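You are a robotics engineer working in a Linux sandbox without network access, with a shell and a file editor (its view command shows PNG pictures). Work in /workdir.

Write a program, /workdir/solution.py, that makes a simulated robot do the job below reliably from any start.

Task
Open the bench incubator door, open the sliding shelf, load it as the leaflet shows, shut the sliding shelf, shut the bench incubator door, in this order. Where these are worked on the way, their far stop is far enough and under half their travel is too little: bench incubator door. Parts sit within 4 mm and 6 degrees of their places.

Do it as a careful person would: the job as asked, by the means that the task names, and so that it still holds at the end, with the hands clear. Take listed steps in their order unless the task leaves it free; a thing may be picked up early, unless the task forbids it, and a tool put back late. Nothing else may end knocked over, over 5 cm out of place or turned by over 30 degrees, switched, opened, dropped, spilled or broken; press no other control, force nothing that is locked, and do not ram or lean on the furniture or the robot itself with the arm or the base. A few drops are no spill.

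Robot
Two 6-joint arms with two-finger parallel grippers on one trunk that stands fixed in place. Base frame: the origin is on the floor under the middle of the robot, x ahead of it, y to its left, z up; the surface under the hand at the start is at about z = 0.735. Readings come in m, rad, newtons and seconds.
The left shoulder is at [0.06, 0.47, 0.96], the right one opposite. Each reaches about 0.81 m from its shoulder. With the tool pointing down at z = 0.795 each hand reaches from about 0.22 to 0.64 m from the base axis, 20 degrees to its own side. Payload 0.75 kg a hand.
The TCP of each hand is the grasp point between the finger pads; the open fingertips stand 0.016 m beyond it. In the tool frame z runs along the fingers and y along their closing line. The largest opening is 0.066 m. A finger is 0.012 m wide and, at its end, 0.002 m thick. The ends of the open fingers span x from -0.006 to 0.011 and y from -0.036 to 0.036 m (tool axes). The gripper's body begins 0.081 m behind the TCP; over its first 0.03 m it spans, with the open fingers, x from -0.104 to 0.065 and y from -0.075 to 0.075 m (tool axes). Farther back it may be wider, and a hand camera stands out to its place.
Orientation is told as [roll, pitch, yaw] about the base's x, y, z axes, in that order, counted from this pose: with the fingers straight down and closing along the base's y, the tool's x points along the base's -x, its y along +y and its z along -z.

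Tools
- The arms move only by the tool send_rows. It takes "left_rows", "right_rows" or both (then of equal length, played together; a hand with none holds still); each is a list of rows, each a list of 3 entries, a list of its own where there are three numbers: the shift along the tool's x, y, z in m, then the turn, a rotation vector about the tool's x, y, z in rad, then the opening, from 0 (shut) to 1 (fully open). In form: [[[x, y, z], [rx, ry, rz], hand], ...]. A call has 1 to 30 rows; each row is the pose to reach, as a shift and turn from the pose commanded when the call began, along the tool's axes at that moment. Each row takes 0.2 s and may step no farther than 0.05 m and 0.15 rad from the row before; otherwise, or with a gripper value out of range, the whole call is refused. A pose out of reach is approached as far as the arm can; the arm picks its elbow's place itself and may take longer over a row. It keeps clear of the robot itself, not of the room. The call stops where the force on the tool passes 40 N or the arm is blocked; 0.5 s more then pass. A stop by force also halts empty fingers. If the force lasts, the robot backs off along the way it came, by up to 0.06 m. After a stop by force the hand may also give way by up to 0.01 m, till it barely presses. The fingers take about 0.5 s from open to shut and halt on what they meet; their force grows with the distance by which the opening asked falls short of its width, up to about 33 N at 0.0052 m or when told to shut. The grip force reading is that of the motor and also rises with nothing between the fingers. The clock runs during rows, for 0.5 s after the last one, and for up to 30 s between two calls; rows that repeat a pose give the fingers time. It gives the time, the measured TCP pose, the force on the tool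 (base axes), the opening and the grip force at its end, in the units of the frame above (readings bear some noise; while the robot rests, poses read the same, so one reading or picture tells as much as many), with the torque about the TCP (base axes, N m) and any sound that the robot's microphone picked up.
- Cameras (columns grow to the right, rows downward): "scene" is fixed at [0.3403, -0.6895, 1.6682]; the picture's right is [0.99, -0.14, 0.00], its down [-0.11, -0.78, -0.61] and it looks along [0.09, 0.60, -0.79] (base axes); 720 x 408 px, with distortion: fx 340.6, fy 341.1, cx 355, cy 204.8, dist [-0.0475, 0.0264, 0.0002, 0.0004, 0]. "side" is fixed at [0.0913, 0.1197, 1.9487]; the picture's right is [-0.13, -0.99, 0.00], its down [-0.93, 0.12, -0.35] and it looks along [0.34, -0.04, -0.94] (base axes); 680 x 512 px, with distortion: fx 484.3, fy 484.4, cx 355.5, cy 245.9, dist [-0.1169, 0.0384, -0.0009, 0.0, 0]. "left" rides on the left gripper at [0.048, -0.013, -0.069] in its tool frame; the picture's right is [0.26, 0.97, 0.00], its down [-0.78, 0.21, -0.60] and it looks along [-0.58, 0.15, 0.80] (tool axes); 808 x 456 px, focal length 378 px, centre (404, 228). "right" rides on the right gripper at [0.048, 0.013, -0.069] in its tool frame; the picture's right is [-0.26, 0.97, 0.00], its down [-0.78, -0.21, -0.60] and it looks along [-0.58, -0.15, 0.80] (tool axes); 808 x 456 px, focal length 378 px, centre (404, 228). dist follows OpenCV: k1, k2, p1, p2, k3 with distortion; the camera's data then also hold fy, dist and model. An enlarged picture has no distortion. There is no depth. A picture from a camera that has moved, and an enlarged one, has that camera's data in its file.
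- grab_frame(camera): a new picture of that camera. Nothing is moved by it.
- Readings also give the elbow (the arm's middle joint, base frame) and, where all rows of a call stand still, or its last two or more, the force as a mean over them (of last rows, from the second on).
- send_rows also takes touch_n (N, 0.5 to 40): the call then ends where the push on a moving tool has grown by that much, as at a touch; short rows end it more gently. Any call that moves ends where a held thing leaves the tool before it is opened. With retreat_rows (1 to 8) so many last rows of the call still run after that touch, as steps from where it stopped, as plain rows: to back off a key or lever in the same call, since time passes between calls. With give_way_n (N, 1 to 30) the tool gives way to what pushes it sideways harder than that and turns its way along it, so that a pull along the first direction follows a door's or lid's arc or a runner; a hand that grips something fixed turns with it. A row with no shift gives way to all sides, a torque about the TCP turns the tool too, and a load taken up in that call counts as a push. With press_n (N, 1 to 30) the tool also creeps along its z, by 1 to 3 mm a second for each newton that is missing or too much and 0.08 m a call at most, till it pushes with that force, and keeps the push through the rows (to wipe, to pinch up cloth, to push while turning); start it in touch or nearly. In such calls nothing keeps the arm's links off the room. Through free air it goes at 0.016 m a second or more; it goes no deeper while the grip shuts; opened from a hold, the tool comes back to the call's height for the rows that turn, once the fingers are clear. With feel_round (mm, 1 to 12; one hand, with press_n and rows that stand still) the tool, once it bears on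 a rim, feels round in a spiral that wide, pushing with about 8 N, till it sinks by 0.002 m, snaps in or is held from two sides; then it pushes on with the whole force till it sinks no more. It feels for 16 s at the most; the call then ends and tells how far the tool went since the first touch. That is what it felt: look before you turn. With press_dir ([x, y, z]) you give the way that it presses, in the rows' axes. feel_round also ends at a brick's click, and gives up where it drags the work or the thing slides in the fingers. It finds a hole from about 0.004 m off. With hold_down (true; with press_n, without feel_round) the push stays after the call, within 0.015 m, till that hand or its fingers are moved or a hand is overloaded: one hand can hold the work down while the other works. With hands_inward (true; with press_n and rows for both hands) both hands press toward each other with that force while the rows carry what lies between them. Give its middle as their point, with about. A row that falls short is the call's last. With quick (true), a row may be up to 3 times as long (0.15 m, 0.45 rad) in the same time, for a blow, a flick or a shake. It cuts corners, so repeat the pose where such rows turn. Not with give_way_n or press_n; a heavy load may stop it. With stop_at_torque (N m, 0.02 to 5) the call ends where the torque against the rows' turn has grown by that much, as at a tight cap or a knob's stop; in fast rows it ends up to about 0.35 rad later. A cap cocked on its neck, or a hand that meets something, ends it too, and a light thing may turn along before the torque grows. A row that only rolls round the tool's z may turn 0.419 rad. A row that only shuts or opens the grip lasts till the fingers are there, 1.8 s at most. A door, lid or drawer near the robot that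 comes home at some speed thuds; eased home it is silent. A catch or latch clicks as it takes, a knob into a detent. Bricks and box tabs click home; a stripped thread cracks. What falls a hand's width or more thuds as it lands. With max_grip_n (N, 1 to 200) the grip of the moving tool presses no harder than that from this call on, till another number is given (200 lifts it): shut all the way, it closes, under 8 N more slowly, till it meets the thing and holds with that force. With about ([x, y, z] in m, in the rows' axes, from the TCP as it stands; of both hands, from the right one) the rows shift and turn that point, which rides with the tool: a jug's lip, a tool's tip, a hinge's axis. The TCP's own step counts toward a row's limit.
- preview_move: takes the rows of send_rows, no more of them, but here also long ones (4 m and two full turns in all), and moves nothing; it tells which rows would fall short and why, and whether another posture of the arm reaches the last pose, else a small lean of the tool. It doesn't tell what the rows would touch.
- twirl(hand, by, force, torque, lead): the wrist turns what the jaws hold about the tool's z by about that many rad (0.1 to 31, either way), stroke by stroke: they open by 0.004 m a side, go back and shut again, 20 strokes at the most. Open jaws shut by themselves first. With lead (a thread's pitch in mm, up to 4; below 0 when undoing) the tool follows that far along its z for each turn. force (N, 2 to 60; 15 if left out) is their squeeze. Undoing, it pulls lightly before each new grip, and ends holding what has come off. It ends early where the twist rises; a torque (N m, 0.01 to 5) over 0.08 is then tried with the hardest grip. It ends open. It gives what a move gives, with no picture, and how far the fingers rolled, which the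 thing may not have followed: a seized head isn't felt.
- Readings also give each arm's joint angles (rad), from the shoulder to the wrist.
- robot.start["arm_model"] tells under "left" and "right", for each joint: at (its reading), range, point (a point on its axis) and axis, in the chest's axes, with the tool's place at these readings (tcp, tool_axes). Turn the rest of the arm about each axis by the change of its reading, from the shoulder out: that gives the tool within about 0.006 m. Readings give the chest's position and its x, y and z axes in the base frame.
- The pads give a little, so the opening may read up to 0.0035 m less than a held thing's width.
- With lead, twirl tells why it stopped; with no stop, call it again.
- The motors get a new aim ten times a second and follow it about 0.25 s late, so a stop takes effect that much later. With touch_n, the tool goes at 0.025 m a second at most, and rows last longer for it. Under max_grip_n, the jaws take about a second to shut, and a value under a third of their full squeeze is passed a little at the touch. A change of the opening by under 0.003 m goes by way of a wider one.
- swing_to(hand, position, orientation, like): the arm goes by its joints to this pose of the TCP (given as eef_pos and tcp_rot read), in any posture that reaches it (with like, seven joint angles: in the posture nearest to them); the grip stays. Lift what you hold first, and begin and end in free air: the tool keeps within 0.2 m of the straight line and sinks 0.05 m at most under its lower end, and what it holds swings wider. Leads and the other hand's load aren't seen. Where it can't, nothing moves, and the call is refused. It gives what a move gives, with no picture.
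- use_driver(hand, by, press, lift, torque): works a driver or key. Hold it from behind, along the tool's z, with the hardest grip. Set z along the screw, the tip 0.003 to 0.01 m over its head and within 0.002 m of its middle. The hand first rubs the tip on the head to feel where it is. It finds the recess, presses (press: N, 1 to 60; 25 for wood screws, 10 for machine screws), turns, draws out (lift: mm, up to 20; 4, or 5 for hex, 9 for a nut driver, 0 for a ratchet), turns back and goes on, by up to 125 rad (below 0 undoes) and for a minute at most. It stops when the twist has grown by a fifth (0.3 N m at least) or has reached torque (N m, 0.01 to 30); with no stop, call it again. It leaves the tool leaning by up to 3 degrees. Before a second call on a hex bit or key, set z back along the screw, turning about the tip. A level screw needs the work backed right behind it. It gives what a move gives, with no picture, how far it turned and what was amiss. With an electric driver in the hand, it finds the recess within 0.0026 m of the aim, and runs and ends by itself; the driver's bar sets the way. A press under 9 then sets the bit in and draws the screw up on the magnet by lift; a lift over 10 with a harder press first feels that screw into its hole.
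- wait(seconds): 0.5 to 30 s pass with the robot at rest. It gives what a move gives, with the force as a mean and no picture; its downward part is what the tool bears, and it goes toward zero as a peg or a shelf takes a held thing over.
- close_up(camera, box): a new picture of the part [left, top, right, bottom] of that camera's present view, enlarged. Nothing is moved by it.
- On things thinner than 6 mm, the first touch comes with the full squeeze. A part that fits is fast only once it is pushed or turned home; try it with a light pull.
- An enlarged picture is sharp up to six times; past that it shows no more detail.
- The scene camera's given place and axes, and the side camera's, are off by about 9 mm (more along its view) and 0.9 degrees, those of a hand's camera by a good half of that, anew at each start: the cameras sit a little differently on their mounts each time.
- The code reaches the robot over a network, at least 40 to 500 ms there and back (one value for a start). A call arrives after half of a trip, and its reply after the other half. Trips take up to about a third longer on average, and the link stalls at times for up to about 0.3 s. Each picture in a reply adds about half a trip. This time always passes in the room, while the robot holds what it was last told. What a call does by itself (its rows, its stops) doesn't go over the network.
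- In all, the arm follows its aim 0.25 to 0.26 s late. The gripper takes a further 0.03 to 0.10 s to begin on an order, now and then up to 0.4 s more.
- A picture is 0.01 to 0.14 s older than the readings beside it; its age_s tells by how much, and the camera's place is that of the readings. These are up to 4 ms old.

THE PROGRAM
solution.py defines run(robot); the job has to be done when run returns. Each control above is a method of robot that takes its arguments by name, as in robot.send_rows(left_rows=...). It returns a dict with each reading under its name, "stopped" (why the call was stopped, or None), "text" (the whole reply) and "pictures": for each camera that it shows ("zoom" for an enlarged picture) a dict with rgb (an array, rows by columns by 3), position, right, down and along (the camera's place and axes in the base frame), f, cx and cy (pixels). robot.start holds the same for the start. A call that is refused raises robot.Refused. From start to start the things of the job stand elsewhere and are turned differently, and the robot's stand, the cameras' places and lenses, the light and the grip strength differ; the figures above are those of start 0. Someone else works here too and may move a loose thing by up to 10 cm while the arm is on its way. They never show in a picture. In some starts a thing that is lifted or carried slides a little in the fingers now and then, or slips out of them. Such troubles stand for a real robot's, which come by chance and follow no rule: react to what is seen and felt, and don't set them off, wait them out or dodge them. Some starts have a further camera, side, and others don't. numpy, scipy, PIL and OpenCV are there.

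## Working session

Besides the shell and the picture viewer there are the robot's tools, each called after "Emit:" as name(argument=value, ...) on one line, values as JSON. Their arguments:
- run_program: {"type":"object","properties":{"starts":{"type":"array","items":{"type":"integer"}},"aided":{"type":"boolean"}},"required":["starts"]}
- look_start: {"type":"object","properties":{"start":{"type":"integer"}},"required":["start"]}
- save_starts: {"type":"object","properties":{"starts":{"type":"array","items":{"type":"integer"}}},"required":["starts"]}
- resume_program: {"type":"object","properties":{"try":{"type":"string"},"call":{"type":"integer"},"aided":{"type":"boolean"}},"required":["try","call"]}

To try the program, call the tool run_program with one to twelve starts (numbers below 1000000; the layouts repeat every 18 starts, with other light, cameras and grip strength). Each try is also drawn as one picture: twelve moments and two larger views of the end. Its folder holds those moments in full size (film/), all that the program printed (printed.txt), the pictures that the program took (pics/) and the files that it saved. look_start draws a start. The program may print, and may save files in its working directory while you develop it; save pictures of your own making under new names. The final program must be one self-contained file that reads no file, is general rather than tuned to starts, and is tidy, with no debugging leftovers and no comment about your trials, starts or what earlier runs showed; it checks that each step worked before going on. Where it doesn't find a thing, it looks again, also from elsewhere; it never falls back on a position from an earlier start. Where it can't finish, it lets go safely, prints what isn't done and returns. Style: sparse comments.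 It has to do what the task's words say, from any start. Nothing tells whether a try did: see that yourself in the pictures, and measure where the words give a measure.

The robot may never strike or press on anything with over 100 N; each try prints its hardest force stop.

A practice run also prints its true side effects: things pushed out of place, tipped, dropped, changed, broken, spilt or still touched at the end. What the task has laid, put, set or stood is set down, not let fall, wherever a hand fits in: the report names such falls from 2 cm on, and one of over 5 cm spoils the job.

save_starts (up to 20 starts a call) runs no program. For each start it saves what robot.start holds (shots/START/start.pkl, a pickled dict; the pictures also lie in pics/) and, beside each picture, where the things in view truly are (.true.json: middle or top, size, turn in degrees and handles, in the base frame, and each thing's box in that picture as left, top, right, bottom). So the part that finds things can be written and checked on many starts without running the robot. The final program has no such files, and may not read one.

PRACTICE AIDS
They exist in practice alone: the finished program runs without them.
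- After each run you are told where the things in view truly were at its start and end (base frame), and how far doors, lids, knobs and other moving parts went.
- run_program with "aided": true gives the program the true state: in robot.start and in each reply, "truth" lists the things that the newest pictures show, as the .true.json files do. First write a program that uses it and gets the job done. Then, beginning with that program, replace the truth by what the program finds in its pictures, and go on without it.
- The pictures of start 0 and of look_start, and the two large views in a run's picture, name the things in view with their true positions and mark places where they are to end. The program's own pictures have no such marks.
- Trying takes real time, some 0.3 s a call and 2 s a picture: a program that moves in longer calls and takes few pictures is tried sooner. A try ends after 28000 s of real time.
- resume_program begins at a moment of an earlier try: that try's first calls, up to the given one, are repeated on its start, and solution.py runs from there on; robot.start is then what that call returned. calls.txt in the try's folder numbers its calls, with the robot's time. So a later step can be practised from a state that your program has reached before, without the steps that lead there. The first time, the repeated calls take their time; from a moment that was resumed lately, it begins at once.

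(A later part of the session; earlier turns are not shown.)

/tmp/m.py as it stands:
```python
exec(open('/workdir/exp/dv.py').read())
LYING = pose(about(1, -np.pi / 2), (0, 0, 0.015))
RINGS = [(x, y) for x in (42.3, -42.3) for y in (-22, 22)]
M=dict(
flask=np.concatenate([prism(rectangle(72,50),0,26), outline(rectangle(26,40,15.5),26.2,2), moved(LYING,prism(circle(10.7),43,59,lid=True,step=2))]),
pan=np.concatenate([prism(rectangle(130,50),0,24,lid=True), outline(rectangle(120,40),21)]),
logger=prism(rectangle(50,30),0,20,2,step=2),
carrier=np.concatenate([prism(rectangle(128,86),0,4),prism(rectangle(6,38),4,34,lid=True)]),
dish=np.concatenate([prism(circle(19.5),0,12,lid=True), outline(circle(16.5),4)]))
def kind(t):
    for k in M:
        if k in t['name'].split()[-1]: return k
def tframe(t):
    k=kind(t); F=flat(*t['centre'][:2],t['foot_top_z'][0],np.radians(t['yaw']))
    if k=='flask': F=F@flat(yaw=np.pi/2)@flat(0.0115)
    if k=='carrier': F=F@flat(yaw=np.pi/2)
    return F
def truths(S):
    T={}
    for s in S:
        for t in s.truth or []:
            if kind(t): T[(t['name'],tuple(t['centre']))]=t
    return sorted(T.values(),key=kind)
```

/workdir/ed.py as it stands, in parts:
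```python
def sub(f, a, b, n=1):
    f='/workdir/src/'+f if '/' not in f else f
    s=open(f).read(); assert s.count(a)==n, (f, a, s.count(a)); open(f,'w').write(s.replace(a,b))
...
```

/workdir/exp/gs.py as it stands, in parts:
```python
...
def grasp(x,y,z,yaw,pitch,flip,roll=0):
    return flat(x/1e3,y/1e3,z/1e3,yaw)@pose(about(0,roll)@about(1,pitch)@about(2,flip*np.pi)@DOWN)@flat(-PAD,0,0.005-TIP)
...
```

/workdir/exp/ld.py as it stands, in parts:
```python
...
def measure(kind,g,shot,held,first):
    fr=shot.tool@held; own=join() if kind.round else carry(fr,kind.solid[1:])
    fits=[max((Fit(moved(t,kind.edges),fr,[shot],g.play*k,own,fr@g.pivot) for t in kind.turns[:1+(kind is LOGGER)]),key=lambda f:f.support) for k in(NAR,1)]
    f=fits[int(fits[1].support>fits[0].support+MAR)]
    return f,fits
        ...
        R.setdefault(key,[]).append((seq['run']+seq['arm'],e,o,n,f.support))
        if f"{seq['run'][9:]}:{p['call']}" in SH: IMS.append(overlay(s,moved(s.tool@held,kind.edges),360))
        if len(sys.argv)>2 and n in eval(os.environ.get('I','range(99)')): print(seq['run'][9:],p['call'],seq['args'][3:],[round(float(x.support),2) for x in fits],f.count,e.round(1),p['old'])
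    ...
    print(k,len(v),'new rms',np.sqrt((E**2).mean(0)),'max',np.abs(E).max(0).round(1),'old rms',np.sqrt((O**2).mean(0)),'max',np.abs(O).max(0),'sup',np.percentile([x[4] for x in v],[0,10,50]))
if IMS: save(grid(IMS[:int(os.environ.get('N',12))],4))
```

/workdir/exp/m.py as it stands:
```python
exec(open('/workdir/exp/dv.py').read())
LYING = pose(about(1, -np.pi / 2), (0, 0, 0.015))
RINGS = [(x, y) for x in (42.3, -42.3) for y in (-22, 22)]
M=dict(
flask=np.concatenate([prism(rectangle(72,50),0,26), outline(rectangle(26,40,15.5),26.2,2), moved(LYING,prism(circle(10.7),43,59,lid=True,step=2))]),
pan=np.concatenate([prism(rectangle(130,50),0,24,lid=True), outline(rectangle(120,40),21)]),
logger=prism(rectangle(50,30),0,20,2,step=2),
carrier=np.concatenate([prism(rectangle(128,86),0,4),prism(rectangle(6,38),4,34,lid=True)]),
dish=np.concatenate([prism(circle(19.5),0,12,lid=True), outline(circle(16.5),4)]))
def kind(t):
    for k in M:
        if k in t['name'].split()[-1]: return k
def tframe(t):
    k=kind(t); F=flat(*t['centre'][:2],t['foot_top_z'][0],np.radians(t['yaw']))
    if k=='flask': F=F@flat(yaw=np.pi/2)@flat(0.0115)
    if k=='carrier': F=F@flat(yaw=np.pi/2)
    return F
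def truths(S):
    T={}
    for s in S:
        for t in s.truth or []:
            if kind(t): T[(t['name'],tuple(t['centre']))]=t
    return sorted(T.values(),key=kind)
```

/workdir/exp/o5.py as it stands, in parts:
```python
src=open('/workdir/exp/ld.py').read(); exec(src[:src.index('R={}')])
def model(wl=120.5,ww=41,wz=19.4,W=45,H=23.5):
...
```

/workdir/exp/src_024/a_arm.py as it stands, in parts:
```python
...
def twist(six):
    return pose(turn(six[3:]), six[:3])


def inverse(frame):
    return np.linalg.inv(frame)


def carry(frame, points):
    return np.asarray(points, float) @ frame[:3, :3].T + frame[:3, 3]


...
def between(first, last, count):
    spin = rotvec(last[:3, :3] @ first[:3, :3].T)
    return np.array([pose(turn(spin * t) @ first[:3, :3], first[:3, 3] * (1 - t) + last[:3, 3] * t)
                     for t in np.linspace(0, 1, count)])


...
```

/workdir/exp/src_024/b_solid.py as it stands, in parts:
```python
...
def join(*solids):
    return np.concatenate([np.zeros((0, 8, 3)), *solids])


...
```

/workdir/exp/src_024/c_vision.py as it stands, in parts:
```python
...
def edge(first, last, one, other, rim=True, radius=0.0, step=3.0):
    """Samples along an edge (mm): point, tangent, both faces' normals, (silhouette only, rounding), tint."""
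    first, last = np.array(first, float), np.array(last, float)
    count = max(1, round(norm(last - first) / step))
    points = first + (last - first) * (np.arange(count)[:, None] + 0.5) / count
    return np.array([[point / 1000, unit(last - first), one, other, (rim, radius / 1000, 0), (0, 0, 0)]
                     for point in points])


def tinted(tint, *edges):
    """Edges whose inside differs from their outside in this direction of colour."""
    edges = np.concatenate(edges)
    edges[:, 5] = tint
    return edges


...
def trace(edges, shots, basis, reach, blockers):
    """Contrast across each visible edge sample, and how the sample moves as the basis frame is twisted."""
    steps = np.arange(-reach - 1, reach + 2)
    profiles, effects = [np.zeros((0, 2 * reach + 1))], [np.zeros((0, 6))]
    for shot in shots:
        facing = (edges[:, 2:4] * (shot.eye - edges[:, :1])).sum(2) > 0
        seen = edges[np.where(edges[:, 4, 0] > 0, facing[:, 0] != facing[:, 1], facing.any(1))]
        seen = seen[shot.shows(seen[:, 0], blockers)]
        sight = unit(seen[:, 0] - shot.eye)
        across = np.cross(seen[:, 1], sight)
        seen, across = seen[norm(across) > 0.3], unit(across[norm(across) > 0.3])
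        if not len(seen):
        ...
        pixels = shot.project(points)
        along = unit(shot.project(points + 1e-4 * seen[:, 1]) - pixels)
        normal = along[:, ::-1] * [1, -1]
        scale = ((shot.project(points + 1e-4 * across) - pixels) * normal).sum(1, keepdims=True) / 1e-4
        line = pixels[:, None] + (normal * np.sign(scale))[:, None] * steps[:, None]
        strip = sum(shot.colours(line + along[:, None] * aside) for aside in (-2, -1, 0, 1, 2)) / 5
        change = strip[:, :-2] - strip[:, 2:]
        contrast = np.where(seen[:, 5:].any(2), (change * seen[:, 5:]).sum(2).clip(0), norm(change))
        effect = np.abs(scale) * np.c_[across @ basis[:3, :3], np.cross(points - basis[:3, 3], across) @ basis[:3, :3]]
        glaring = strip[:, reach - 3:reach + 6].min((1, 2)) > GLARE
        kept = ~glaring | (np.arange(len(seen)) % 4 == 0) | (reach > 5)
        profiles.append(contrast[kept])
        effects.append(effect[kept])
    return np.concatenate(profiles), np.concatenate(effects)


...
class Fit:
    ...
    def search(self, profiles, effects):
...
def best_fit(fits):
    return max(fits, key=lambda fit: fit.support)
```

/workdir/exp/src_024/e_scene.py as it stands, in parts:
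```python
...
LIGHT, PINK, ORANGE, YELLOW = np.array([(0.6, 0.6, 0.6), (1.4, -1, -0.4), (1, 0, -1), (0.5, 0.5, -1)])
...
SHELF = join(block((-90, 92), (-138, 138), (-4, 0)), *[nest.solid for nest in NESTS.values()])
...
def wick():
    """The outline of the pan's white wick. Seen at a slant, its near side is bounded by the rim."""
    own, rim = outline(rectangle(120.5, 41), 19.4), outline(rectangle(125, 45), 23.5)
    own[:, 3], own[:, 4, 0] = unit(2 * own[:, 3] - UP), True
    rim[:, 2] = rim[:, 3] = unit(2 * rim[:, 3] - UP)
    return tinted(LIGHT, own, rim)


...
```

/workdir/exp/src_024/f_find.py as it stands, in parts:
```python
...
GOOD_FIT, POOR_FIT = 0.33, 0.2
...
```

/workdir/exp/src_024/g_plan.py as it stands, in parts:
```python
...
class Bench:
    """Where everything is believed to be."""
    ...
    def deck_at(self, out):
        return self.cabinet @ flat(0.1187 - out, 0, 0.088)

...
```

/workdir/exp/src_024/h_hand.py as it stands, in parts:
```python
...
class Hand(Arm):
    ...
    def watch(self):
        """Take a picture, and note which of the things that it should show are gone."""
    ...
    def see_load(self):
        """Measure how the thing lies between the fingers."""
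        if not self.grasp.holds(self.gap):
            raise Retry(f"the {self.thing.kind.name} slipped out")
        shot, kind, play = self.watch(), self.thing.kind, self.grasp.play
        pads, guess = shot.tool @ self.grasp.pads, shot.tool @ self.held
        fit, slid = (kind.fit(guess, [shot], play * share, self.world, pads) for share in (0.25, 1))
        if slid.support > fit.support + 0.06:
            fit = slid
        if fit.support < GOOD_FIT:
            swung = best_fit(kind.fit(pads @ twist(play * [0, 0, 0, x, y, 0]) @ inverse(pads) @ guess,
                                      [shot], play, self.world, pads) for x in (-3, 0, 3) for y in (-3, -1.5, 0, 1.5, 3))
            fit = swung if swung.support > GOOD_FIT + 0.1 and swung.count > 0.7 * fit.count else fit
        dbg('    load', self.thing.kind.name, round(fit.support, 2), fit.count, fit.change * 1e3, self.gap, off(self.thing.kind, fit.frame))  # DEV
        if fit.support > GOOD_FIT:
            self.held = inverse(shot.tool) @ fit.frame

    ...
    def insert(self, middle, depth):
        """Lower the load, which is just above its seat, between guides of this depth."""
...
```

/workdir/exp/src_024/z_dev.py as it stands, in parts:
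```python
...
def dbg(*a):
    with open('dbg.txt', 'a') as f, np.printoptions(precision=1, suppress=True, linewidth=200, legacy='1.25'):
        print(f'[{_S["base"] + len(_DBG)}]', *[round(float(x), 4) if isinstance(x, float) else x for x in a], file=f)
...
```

```bash
cd /workdir && w(){ ./lg $1 | cut -c1-200 | awk -F'[][]' "\$2>=$2 && \$2<=$3"; echo; }; w 024_start6 294 313;  w 024_start14 218 345 | grep -v " aim\|reach"; for s in 1 2 3 6 10 11 12 13 14; do echo $s $(./lg 024_start$s | grep "load pan.* 0.002" | grep -o "tilt.*" | tr -d 'tilt' | tr '\n' ' '); done
```

```text
[295] MOVE pan left 0 (2.4, 64, 24, 0.52, 1, 1.6, 0.0) [419.2 137.1] None
[299] fit pan 1 0.94 108 [-1.1 0. 2.3 1.7 -6.2 -1.6] off [-0.6, -1.7, 0.2] 0.2deg tilt0
[301] fit pan 2 0.89 149 [0.1 0.3 -1. 11.7 7.1 1.] off [-0.8, -1.5, -0.8] 0.3deg tilt0
[302] reach [1.2 1.6 0.9]
[303] reach [1.5 1.6 0.9]
[304] reach [1.5 1.2 0.9]
[306] gripped pan 0.0025 0.0024
[308] load pan 0.82 52 [-1.5 0.4 3.1 -53.7 180.2 -1.9] 0.0026 [3.6, -2.1, 0.9] -0.8deg tilt4
[309] reach [0.4 1.1 -2.3]
[310] load pan 0.84 54 [-0. 0. -0.1 -4. 1.5 1.9] 0.0026 [3.4, -1.8, 0.2] -0.8deg tilt9
[311] reach [0.8 0.5 -1.4]
[312] load pan 0.83 54 [0. 0. -0.2 -1.3 -4.3 0.9] 0.0026 [4.1, -1.8, 0.1] 0.1deg tilt9
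[313] reach [-1.1 0.7 -1.1]

[218] fit pan 2 0.88 151 [0.2 -0.1 -0.5 3.7 2.6 -0.6] off [-0.5, 0.5, 0.9] -0.2deg tilt0
[223] gripped pan 0.0026 0.0024
[225] load pan 0.69 56 [-0.1 0. -0.2 -53.7 -16.8 -20.1] 0.0026 [-3.4, 0.3, 2.6] -1.7deg tilt5
[228] load pan 0.82 54 [0.7 -0.1 0.2 -25.2 55. 23.3] 0.0025 [-1.0, -0.4, 1.4] -0.8deg tilt3
[230] load pan 0.83 54 [0. 0. -0.1 -8.8 2.8 1.8] 0.0025 [-0.9, 0.2, 1.7] -1.0deg tilt1
[231] REPLY ['stopped in row 9 (left hand): the held thing left the tool; the commanded pose is now the measured one']
[231] !!!! RETRY the left arm was stopped: stopped in row 9 (left hand): the held thing left the tool; the commanded pose is now the measured one
[244] shelf 3 0.4 1473 [0.7 -0.3 0.] [-0.5 0.6 0.5] [79.7, 0.197]
[253] SEEK pan [464.7 102.9] 4 [(([466.5, 215.3, 737.4]), 0.4, 167, '[22.9, 115.6, -89.6] 85.0deg tilt9'), (([423.4, 215.5, 737.2]), 0.47, 101, '[-20.1, 115.6, -89.8] 84.9deg tilt9'), (([390.1, 215.8,
[253] MOVE pan left 0 (2.4, 64, 24, 0.52, 1, 1.6, 0.0) [443. 100.5] None
[256] MISSES? pan 0.31 108 [-0.1 0. 0.2] [0.0, 0.7, -0.6] 0.3deg tilt9
[256] fit pan 1 0.84 108 [0.2 0.7 3.7 112.1 -3.9 1.4] off [-0.6, 0.5, 3.1] 0.3deg tilt9
[258] fit pan 2 0.74 145 [-0.1 -0.1 -1.2 0.1 16.1 -2.1] off [-0.4, 0.6, 1.9] 0.1deg tilt9
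[260] gripped pan 0.0023 0.0024
[262] load pan 0.82 54 [0.6 0. -0.5 -77.1 17.1 8.3] 0.0023 [-2.3, -0.6, 2.2] -0.7deg tilt10
[264] load pan 0.81 55 [0. 0. -0.1 -16.4 1.7 2.7] 0.0022 [-1.8, -0.2, 2.3] -0.7deg tilt3
[266] load pan 0.82 55 [0. 0. 0. -7.5 1.8 3.1] 0.0022 [-2.0, -0.2, 2.5] -0.8deg tilt3
[268] load pan 0.79 56 [-0. 0. -0. -6. 1.3 1.] 0.0024 [-1.4, -0.7, 2.7] -0.5deg tilt2
[270] load pan 0.82 55 [0. -0. 0. -7.2 0.9 1.] 0.0024 [-2.6, -0.1, 2.2] -0.8deg tilt2
[274] load pan 0.82 55 [0.1 -0. 0. 0.8 3.2 1.1] 0.0028 [-2.6, 0.1, 2.3] -0.8deg tilt2
[281] load pan 0.84 50 [0.3 -0. 0.2 -2.3 28.8 -2.6] 0.0028 [-2.5, 0.6, 3.0] -1.0deg tilt4
[281] highest [0.8 -1.3 8.9] 0.5571
[284] load pan 0.8 53 [0. 0. -0.1 -18. 4.3 1.4] 0.0029 [-3.1, 0.1, 3.5] -0.7deg tilt3
[287] REPLY ['stopped in row 10 (left hand): the held thing left the tool; the commanded pose is now the measured one']
[287] !!!! RETRY the left arm was stopped: stopped in row 10 (left hand): the held thing left the tool; the commanded pose is now the measured one
[301] shelf 3 0.44 1658 [0.3 0.2 -0.5] [-0.6 0.8 0.1] [79.7, 0.1966]
[310] SEEK pan [497.4 -50.7] 4 [(([613. , -117.8, 736.]), 0.41, 162, '[114.1, -66.8, -91.0] 0.9deg tilt10'), (([529.4, -89.6, 735.9]), 0.5, 82, '[30.3, -39.0, -91.1] -0.1deg tilt10'), (([497.6, -45.9,
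[316] shelf 2 0.37 813 [0. -0. -0.] [-0.7 0.8 0.1] [79.7, 0.1965]
[316] check 0.77 215 [3.5 2.9 -2.5 143.9 -4.7 -1.]
[316] CHECK [-0.6, 1.1, 1.7] 0.0deg tilt10 seat [-3.3, 0.2, -3.9] 1.0deg tilt10 err [0.9 -2.7 5.7] 9.6804 False
[322] shelf 4 0.35 1680 [-0. 0. 0.] [-0.8 0.8 0.1] [79.7, 0.1964]
[322] check 0.76 430 [-0.1 0.2 0.3 11. 7.2 2.2]
[322] CHECK [-0.6, 1.1, 2.0] 0.2deg tilt10 seat [-3.3, 0.2, -3.9] 1.0deg tilt10 err [0.9 -2.7 6.] 10.1218 False
[322] MOVE pan left 0 (2.4, 64, 24, 0.52, 1, 1.6, 0.0) [500.5 -49.3] None
[324] fit pan 1 0.88 108 [-0.1 -0.1 1.3 22.1 6.2 -0.5] off [-1.1, 1.2, 3.2] 0.2deg tilt10
[327] fit pan 2 0.68 153 [-0.1 0.3 -2.1 17.3 13.6 -1.8] off [-0.8, 1.2, 1.1] -0.0deg tilt10
[332] gripped pan 0.0025 0.0024
[334] load pan 0.69 54 [1. -0. -0.8 -54.1 25.2 -28.6] 0.0025 [-3.2, -0.3, 2.1] -2.3deg tilt11
[339] load pan 0.81 57 [-0.7 0.4 0.3 -51.5 -21.9 49.7] 0.0026 [-0.5, 0.3, 1.2] 0.2deg tilt4
[341] load pan 0.79 57 [-0. 0.1 -0.1 -30.8 1.9 -5.3] 0.0027 [-1.4, -0.1, 2.2] -1.3deg tilt3
[343] load pan 0.82 57 [-0.1 0.1 -0. -11.1 4.4 4.6] 0.0027 [-1.0, 0.8, 1.1] -0.7deg tilt2

1 4 1 1 1 1 1 1
2 3 2 1 1 0 1 1
3 3 2 2 2 2 2 2
6 4 9 9 9 9 10 9 4 1 1 1 1 1 1
10 3 2 2 2 2 1 1 0
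11 4 2 3 2 2 2 2 1
12 4 2 0 0 0 0 1 1
13 5 3 4 9 7 0 0
14 5 3 1 10 3 3 2 2 2 4 3 11 4 3 2 1 1 1 0
```

```bash
cd /workdir && cat > /tmp/e3.py <<'E'
import sys; sys.path.insert(0,'/workdir')
from ed import *
G='src/g_plan.py'; I='src/i_job.py'; A='src/a_arm.py'; E_='src/e_scene.py'; Z='src/z_dev.py'; H='src/h_hand.py'; V='src/c_vision.py'
between(H,'''        shot, kind, play = self.watch()''','''        dbg('    load\'''','''        shot = self.watch()
        fit = self.grasp.fit(self.thing.kind, shot, self.held, self.world)
''')
sub(E_,'''        return max(self.width - 0.005, self.width / 2) < gap < self.width + 0.003
''','''        return max(self.width - 0.005, self.width / 2) < gap < self.width + 0.003

    def fit(self, kind, shot, held, blockers):
        """The fit of a thing that was held so. The more it would have given way, the better the fit must be."""
        pads = shot.tool @ self.pads

        def attempt(share, *change):
            guess = pads @ twist(self.play * [0, 0, *change, 0]) @ inverse(self.pads) @ held
            return kind.fit(guess, [shot], self.play * share, blockers, pads)

        fit, slid = attempt(0.25, 0, 0, 0), attempt(1, 0, 0, 0)
        if slid.support > fit.support + 0.06:
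            fit = slid
        if fit.support > GOOD_FIT:
            return fit
        far = best_fit([attempt(1, 0, x, y) for x in (-3, 0, 3) for y in (-3, -1.5, 0, 1.5, 3)]
                       + [attempt(1, z, 0, 0) for z in (-1, -2, -3)])
        return far if far.support > GOOD_FIT + 0.1 and far.count > 0.7 * fit.count else fit
''')
between('exp/ld.py','def measure(','NAR=','''def measure(kind,g,shot,held,first):
    f=g.fit(kind,shot,held,join()); return f,[f]
''')
E
python3 /tmp/e3.py; export OMP_NUM_THREADS=1; python3 exp/ldx.py '02[34]_*' && ls -la exp/loads.pkl && time python3 exp/ld.py 'pan|carrier'
```

```text
375
-rw-r--r-- 1 agent agent 600501962 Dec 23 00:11 exp/loads.pkl
('carrier', 6, 0) 84 new rms [0.9  2.45 1.37 0.3  1.21] max [3.2 5.4 7.5 0.8 8.3] old rms [0.97 2.8  4.14 0.31] max [ 3.2  8.4 19.8  0.9] sup [0.28 0.43 0.59]
('pan', 50, 0) 51 new rms [1.32 4.55 6.23 0.26 0.62] max [ 5.4 11.3 12.2  0.6  1.4] old rms [1.17 4.13 6.39 0.27] max [ 2.5  7.8 12.2  0.6] sup [0.55 0.66 0.75]
('pan', 2.4, 1) 122 new rms [1.72 1.38 1.82 0.68 2.47] max [ 8.   4.2  4.7  3.2 11.1] old rms [1.88 1.52 1.53 0.61] max [4.1 4.4 3.5 2. ] sup [0.54 0.77 0.82]
real	0m26.981s
user	0m21.714s
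sys	0m0.497s
```

```bash
cd /workdir && export OMP_NUM_THREADS=1; sed -i "s/seq\['run'\]\[9:\]/seq['run'][2]+'_'+seq['run'][9:]/g" exp/ld.py; python3 exp/ld.py 'pan' v > /tmp/p.txt; python3 - <<'E'
import re
for l in open('/tmp/p.txt'):
    m=re.search(r'\] \d+ \[(.*?)\]',l)
    if m:
        e=list(map(float,m[1].split()))
        if max(map(abs,e[:3]))>3.7 or abs(e[4])>4: print(l.rstrip()[:120])
E
```

```text
3_2 212 (0, 0, 0.0, 0.0) [0.76] 79 [ 0.5  9.7 -0.2 -0.1  0.3] [0.5, -1.2, -0.2] -0.1deg tilt0
4_1 94 (0.25, 0, 0.0, 0.0) [0.88] 83 [ 0.3 -4.8 -0.5 -0.   0.6] [2.2, -4.3, 1.2] -0.1deg tilt0
4_1 192 (0.52, 1, 1.6, 0.0) [0.88] 65 [ 3.3 -4.  -2.9  0.3 -0.5] [1.8, -4.2, -1.9] 0.3deg tilt4
4_1 195 (0.52, 1, 1.6, 0.0) [0.88] 65 [ 3.3 -3.8 -3.9  0.6 -0.5] [1.8, -3.9, -2.8] 0.6deg tilt1
4_1 197 (0.52, 1, 1.6, 0.0) [0.88] 65 [ 3.3 -3.5 -4.   0.1 -0.2] [1.9, -4.1, -2.9] 0.2deg tilt1
4_1 201 (0.52, 1, 1.6, 0.0) [0.87] 66 [ 3.5 -4.2 -3.2  0.1 -0.5] [1.9, -4.4, -2.1] 0.2deg tilt1
4_1 203 (0.52, 1, 1.6, 0.0) [0.85] 66 [ 3.7 -4.1 -3.9  0.2 -0.4] [2.1, -4.3, -2.8] 0.2deg tilt1
4_1 209 (0.52, 1, 1.6, 0.0) [0.83] 60 [ 8.  -3.3 -1.5  0.1 10.7] [1.7, -3.4, -2.0] 0.1deg tilt1
4_13 334 (0.52, 1, 1.6, 0.0) [0.79] 33 [ 1.6 -0.8 -0.5  0.6 -5.1] [-3.1, 0.7, 3.4] 0.4deg tilt9
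4_13 337 (0.52, 1, 1.6, 0.0) [0.8] 33 [ 1.9 -1.  -0.6  0.7 -4.1] [-3.0, 0.6, 3.5] 0.4deg tilt7
4_14 270 (0.52, 1, 1.6, 0.0) [0.84] 52 [ 4.4  0.1  1.9 -0.3 10.6] [-2.6, -0.1, 2.2] -0.8deg tilt2
4_14 274 (0.52, 1, 1.6, 0.0) [0.84] 50 [ 4.5  0.2  1.9 -0.3 11.1] [-2.6, 0.1, 2.3] -0.8deg tilt2
4_14 281 (0.52, 1, 1.6, 0.0) [0.75] 50 [ 4.2  0.7  3.  -0.6 11.1] [-2.5, 0.6, 3.0] -1.0deg tilt4
4_14 284 (0.52, 1, 1.6, 0.0) [0.78] 52 [ 3.3  0.3  3.4 -0.5 10.6] [-3.1, 0.1, 3.5] -0.7deg tilt3
4_3 200 (0, 0, 0.0, 0.0) [0.69] 81 [ 3.8 -2.5 -4.4 -0.5  0.6] [3.9, -2.5, -4.4] -0.5deg tilt0
4_3 239 (0.52, 1, 1.6, 0.0) [0.78] 52 [ 5.2 -1.1 -4.7  3.2  2.8] [-0.2, -1.5, -0.1] 0.1deg tilt2
4_8 213 (0, 0, 0.0, 0.0) [0.8] 74 [ 1.2 -6.3 11.9 -0.2  0.7] [1.2, -6.2, 11.9] -0.2deg tilt1
4_8 220 (0, 0, 0.0, 0.0) [0.71] 74 [ 1.  -7.2 11.  -0.6  0.7] [1.1, -7.0, 11.7] -0.4deg tilt0
4_8 227 (0, 0, 0.0, 0.0) [0.74] 70 [-5.4 11.3  9.7  0.2 -0.4] [-2.3, 2.7, 8.9] 0.6deg tilt1
4_8 251 (0, 0, 0.0, 0.0) [0.73] 77 [-1.9  2.8 10.6 -0.5  0.7] [-2.3, 2.7, 9.7] -0.1deg tilt0
4_8 257 (0, 0, 0.0, 0.0) [0.82] 74 [ 1.2 -7.  12.2 -0.2  0.1] [1.2, -7.2, 12.2] -0.1deg tilt1
4_8 264 (0, 0, 0.0, 0.0) [0.66] 74 [ 1.8 -7.5 10.8  0.1  0.6] [1.8, -7.7, 10.8] 0.2deg tilt0
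4_8 267 (0, 0, 0.0, 0.0) [0.83] 75 [ 1.2 -6.4 12.  -0.2  0.3] [1.2, -6.5, 12.0] -0.2deg tilt1
4_8 274 (0, 0, 0.0, 0.0) [0.72] 74 [ 0.9 -7.6 11.   0.1  0.9] [0.9, -7.4, 11.8] 0.2deg tilt0
4_8 277 (0, 0, 0.0, 0.0) [0.73] 74 [ 1.4 -7.8 11.4 -0.1  0.2] [1.4, -7.5, 12.2] 0.0deg tilt1
4_8 284 (0, 0, 0.0, 0.0) [0.72] 74 [ 1.4 -7.4 11.3  0.2  1. ] [1.5, -7.1, 12.1] 0.3deg tilt0
4_8 287 (0, 0, 0.0, 0.0) [0.73] 74 [ 1.6 -7.5 11.1 -0.1 -0.4] [1.6, -7.1, 11.9] 0.0deg tilt1
4_8 294 (0, 0, 0.0, 0.0) [0.74] 74 [ 1.3 -7.5 11.3 -0.   0.8] [1.4, -7.0, 12.1] 0.1deg tilt0
4_8 297 (0, 0, 0.0, 0.0) [0.83] 75 [ 0.7 -7.3 11.5 -0.3 -0.7] [0.7, -7.3, 11.5] -0.3deg tilt1
4_8 304 (0, 0, 0.0, 0.0) [0.82] 74 [ 1.4 -7.7 12.  -0.4  0.5] [1.4, -7.8, 12.0] -0.4deg tilt0
4_8 307 (0, 0, 0.0, 0.0) [0.84] 74 [ 1.6 -7.7 11.1 -0.1  0.3] [1.6, -7.7, 11.1] -0.1deg tilt0
4_8 314 (0, 0, 0.0, 0.0) [0.83] 74 [ 1.6 -7.7 11.8 -0.   0.6] [1.6, -7.8, 11.9] -0.0deg tilt0
```

```bash
cd /workdir && export OMP_NUM_THREADS=1; sed -i 's/kind.edges),360))/kind.edges),560,full=True))/; s/12))\],4))/12))],3))/' exp/ld.py; SH="3_2:212 4_1:192 4_1:209 4_14:270 4_3:239 4_6:308 4_8:213 4_13:334 4_3:200" python3 exp/ld.py 'pan'
```

```text
('pan', 50, 0) 51 new rms [1.32 4.55 6.23 0.26 0.62] max [ 5.4 11.3 12.2  0.6  1.4] old rms [1.17 4.13 6.39 0.27] max [ 2.5  7.8 12.2  0.6] sup [0.55 0.66 0.75]
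('pan', 2.4, 1) 122 new rms [1.72 1.38 1.82 0.68 2.47] max [ 8.   4.2  4.7  3.2 11.1] old rms [1.88 1.52 1.53 0.61] max [4.1 4.4 3.5 2. ] sup [0.54 0.77 0.82]
```

View /workdir/v/a.png

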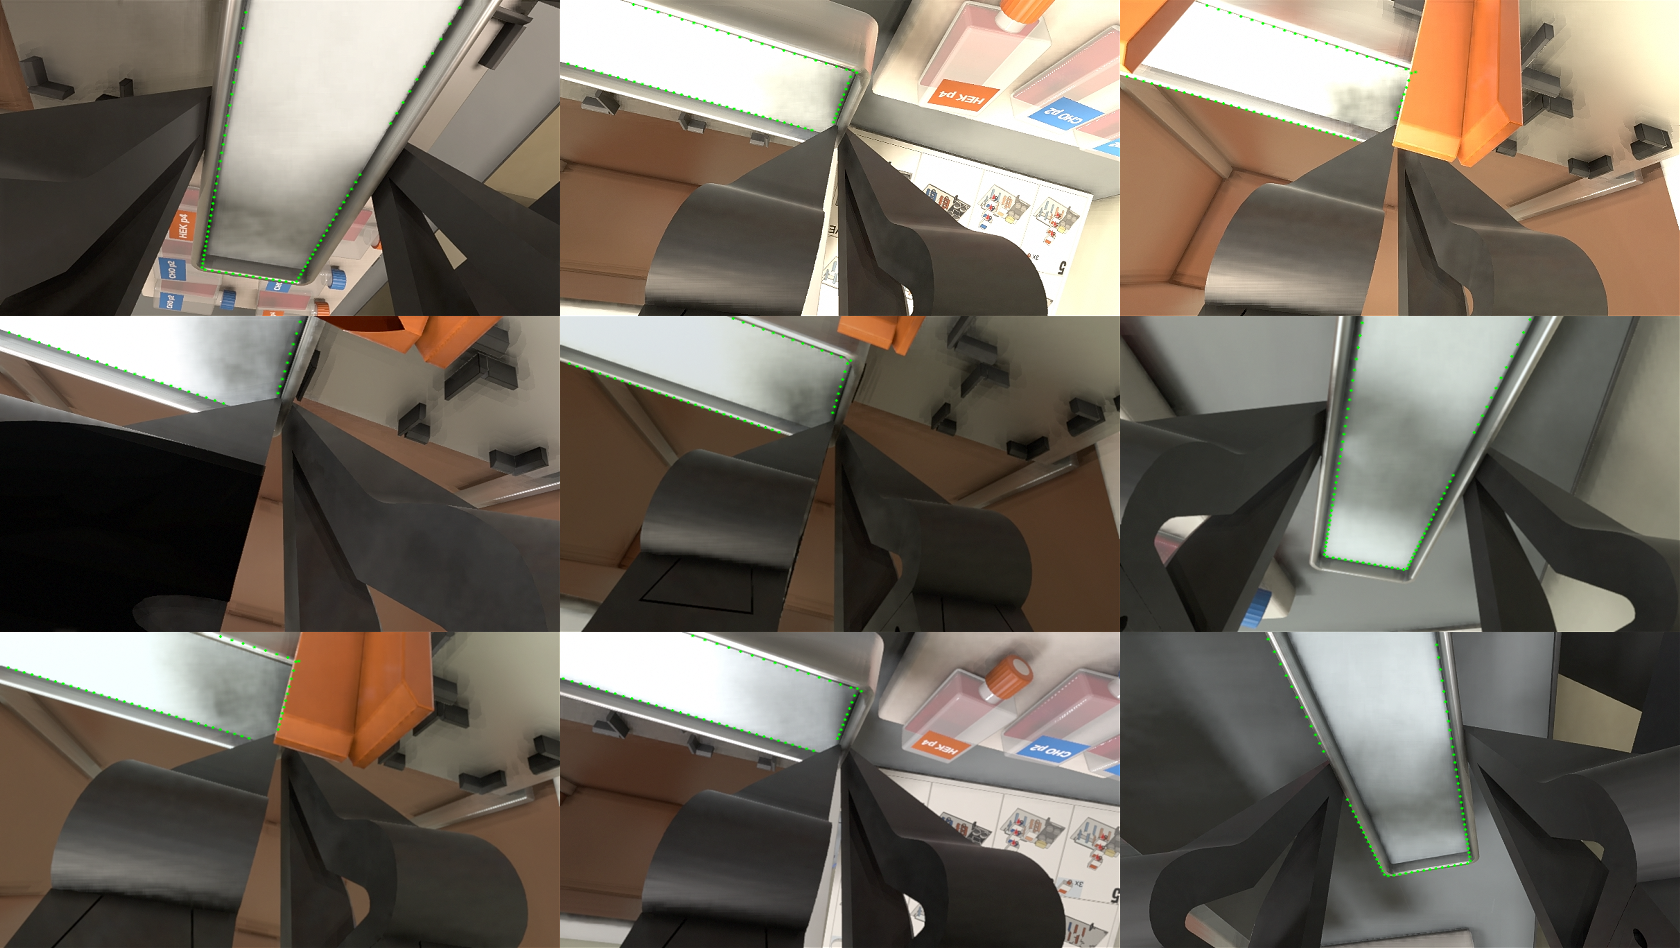

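```bash
cd /workdir && cat > /tmp/e4.py <<'E'
import sys; sys.path.insert(0,'/workdir')
from ed import *
E_='src/e_scene.py'; V='src/c_vision.py'
sub(V,'''    steps = np.arange(-reach - 1, reach + 2)
''','''    inset = 28 * int(edges[:, 4, 2].any())
    steps = np.arange(-reach - 1 - inset, reach + 2)
''')
sub(V,'''        effect = np.abs(scale)''','''        if inset:
            contrast = (contrast[:, inset:] - 2.5 * ndimage.maximum_filter1d(contrast, 25)[:, 12:12 - inset]).clip(0)
        effect = np.abs(scale)''')
sub(V,"strip[:, reach - 3:reach + 6]","strip[:, np.abs(steps) < 5]")
sub(V,'''"""Samples along an edge (mm): point, tangent, both faces' normals, (silhouette only, rounding), tint."""''','''"""Samples along an edge (mm): point, tangent, both normals, (silhouette only, rounding, blank inside), tint."""''')
sub(E_,'''    return tinted(LIGHT, own, rim)''','''    own[:, 4, 2] = rim[:, 4, 2] = True
    return tinted(LIGHT, own, rim)''')
E
python3 /tmp/e4.py; cat > /tmp/f.py <<'E'
import re,sys
for l in sys.stdin:
    m=re.search(r'\] \d+ \[(.*?)\]',l)
    if m:
        e=list(map(float,m[1].split()))
        if max(map(abs,e[:3]))>3.7 or abs(e[4])>4: print(l.rstrip()[:120])
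    else: print(l.rstrip())
E
python3 - <<'E'
s=open('/workdir/exp/ld.py').read()
s=s.replace("f=g.fit(kind,shot,held,join())","b=Bench(seq['cab']); f=g.fit(kind,shot,held,carry(b.deck_at([t['now'] for t in p['truth']+[dict(name='sliding shelf',now=.195)] if t['name']=='sliding shelf'][0]),SHELF))")
open('/workdir/exp/ld.py','w').write(s)
E
export OMP_NUM_THREADS=1; python3 exp/ld.py 'pan' v | python3 /tmp/f.py
```

```text
4_1 94 (0.25, 0, 0.0, 0.0) [0.75] 83 [ 0.2 -4.8 -0.6  0.   0.5] [2.2, -4.3, 1.2] -0.1deg tilt0
4_1 192 (0.52, 1, 1.6, 0.0) [0.65] 65 [ 3.2 -4.  -2.9  0.2 -0.5] [1.8, -4.2, -1.9] 0.3deg tilt4
4_1 195 (0.52, 1, 1.6, 0.0) [0.79] 65 [ 3.2 -3.8 -3.8  0.4 -0.6] [1.8, -3.9, -2.8] 0.6deg tilt1
4_1 197 (0.52, 1, 1.6, 0.0) [0.82] 65 [ 3.3 -3.6 -3.9  0.  -0.2] [1.9, -4.1, -2.9] 0.2deg tilt1
4_1 201 (0.52, 1, 1.6, 0.0) [0.78] 65 [ 3.4 -4.2 -3.2  0.  -0.5] [1.9, -4.4, -2.1] 0.2deg tilt1
4_1 203 (0.52, 1, 1.6, 0.0) [0.74] 65 [ 3.7 -4.1 -3.9  0.1 -0.4] [2.1, -4.3, -2.8] 0.2deg tilt1
4_13 267 (0, 0, 0.0, 0.0) [0.1] 74 [ 0.5  1.5  6.1 -0.4 -0.2] [0.7, 1.1, -1.0] -0.3deg tilt1
4_13 334 (0.52, 1, 1.6, 0.0) [0.57] 33 [ 1.4 -1.  -0.6  0.3 -4.4] [-3.1, 0.7, 3.4] 0.4deg tilt9
4_3 200 (0, 0, 0.0, 0.0) [0.63] 80 [ 4.5 -2.7 -4.7 -0.5  0.4] [3.9, -2.5, -4.4] -0.5deg tilt0
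4_8 213 (0, 0, 0.0, 0.0) [0.26] 79 [ 0.9  0.7  5.6 -0.1 -0.7] [1.2, -6.2, 11.9] -0.2deg tilt1
4_8 220 (0, 0, 0.0, 0.0) [0.3] 85 [ 0.7  0.5  5.5 -0.5  2.6] [1.1, -7.0, 11.7] -0.4deg tilt0
4_8 251 (0, 0, 0.0, 0.0) [0.37] 82 [ 0.1 -1.6  5.7  0.2  6.9] [-2.3, 2.7, 9.7] -0.1deg tilt0
4_8 257 (0, 0, 0.0, 0.0) [0.2] 81 [1.  1.1 5.4 0.4 6.9] [1.2, -7.2, 12.2] -0.1deg tilt1
4_8 264 (0, 0, 0.0, 0.0) [0.22] 81 [1.7 1.  4.7 0.7 5.9] [1.8, -7.7, 10.8] 0.2deg tilt0
4_8 267 (0, 0, 0.0, 0.0) [0.24] 81 [1.1 1.9 5.  0.2 5.7] [1.2, -6.5, 12.0] -0.2deg tilt1
4_8 274 (0, 0, 0.0, 0.0) [0.22] 81 [0.8 1.2 4.9 0.5 4.7] [0.9, -7.4, 11.8] 0.2deg tilt0
4_8 277 (0, 0, 0.0, 0.0) [0.25] 81 [1.3 1.1 5.3 0.3 3.5] [1.4, -7.5, 12.2] 0.0deg tilt1
4_8 284 (0, 0, 0.0, 0.0) [0.28] 84 [1.4 1.9 5.1 0.6 3.5] [1.5, -7.1, 12.1] 0.3deg tilt0
4_8 287 (0, 0, 0.0, 0.0) [0.22] 81 [1.5 1.9 4.9 0.3 2.7] [1.6, -7.1, 11.9] 0.0deg tilt1
4_8 294 (0, 0, 0.0, 0.0) [0.32] 84 [1.3 2.1 5.1 0.3 2.5] [1.4, -7.0, 12.1] 0.1deg tilt0
('pan', 50, 0) 51 new rms [1.04 1.68 2.89 0.31 2.  ] max [2.7 3.4 6.1 0.7 6.9] old rms [1.17 4.13 6.39 0.27] max [ 2.5  7.8 12.2  0.6] sup [0.1  0.21 0.36]
('pan', 2.4, 1) 122 new rms [1.37 1.41 1.66 0.73 0.88] max [3.7 4.2 3.9 2.6 4.4] old rms [1.88 1.52 1.53 0.61] max [4.1 4.4 3.5 2. ] sup [0.5  0.57 0.65]
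```

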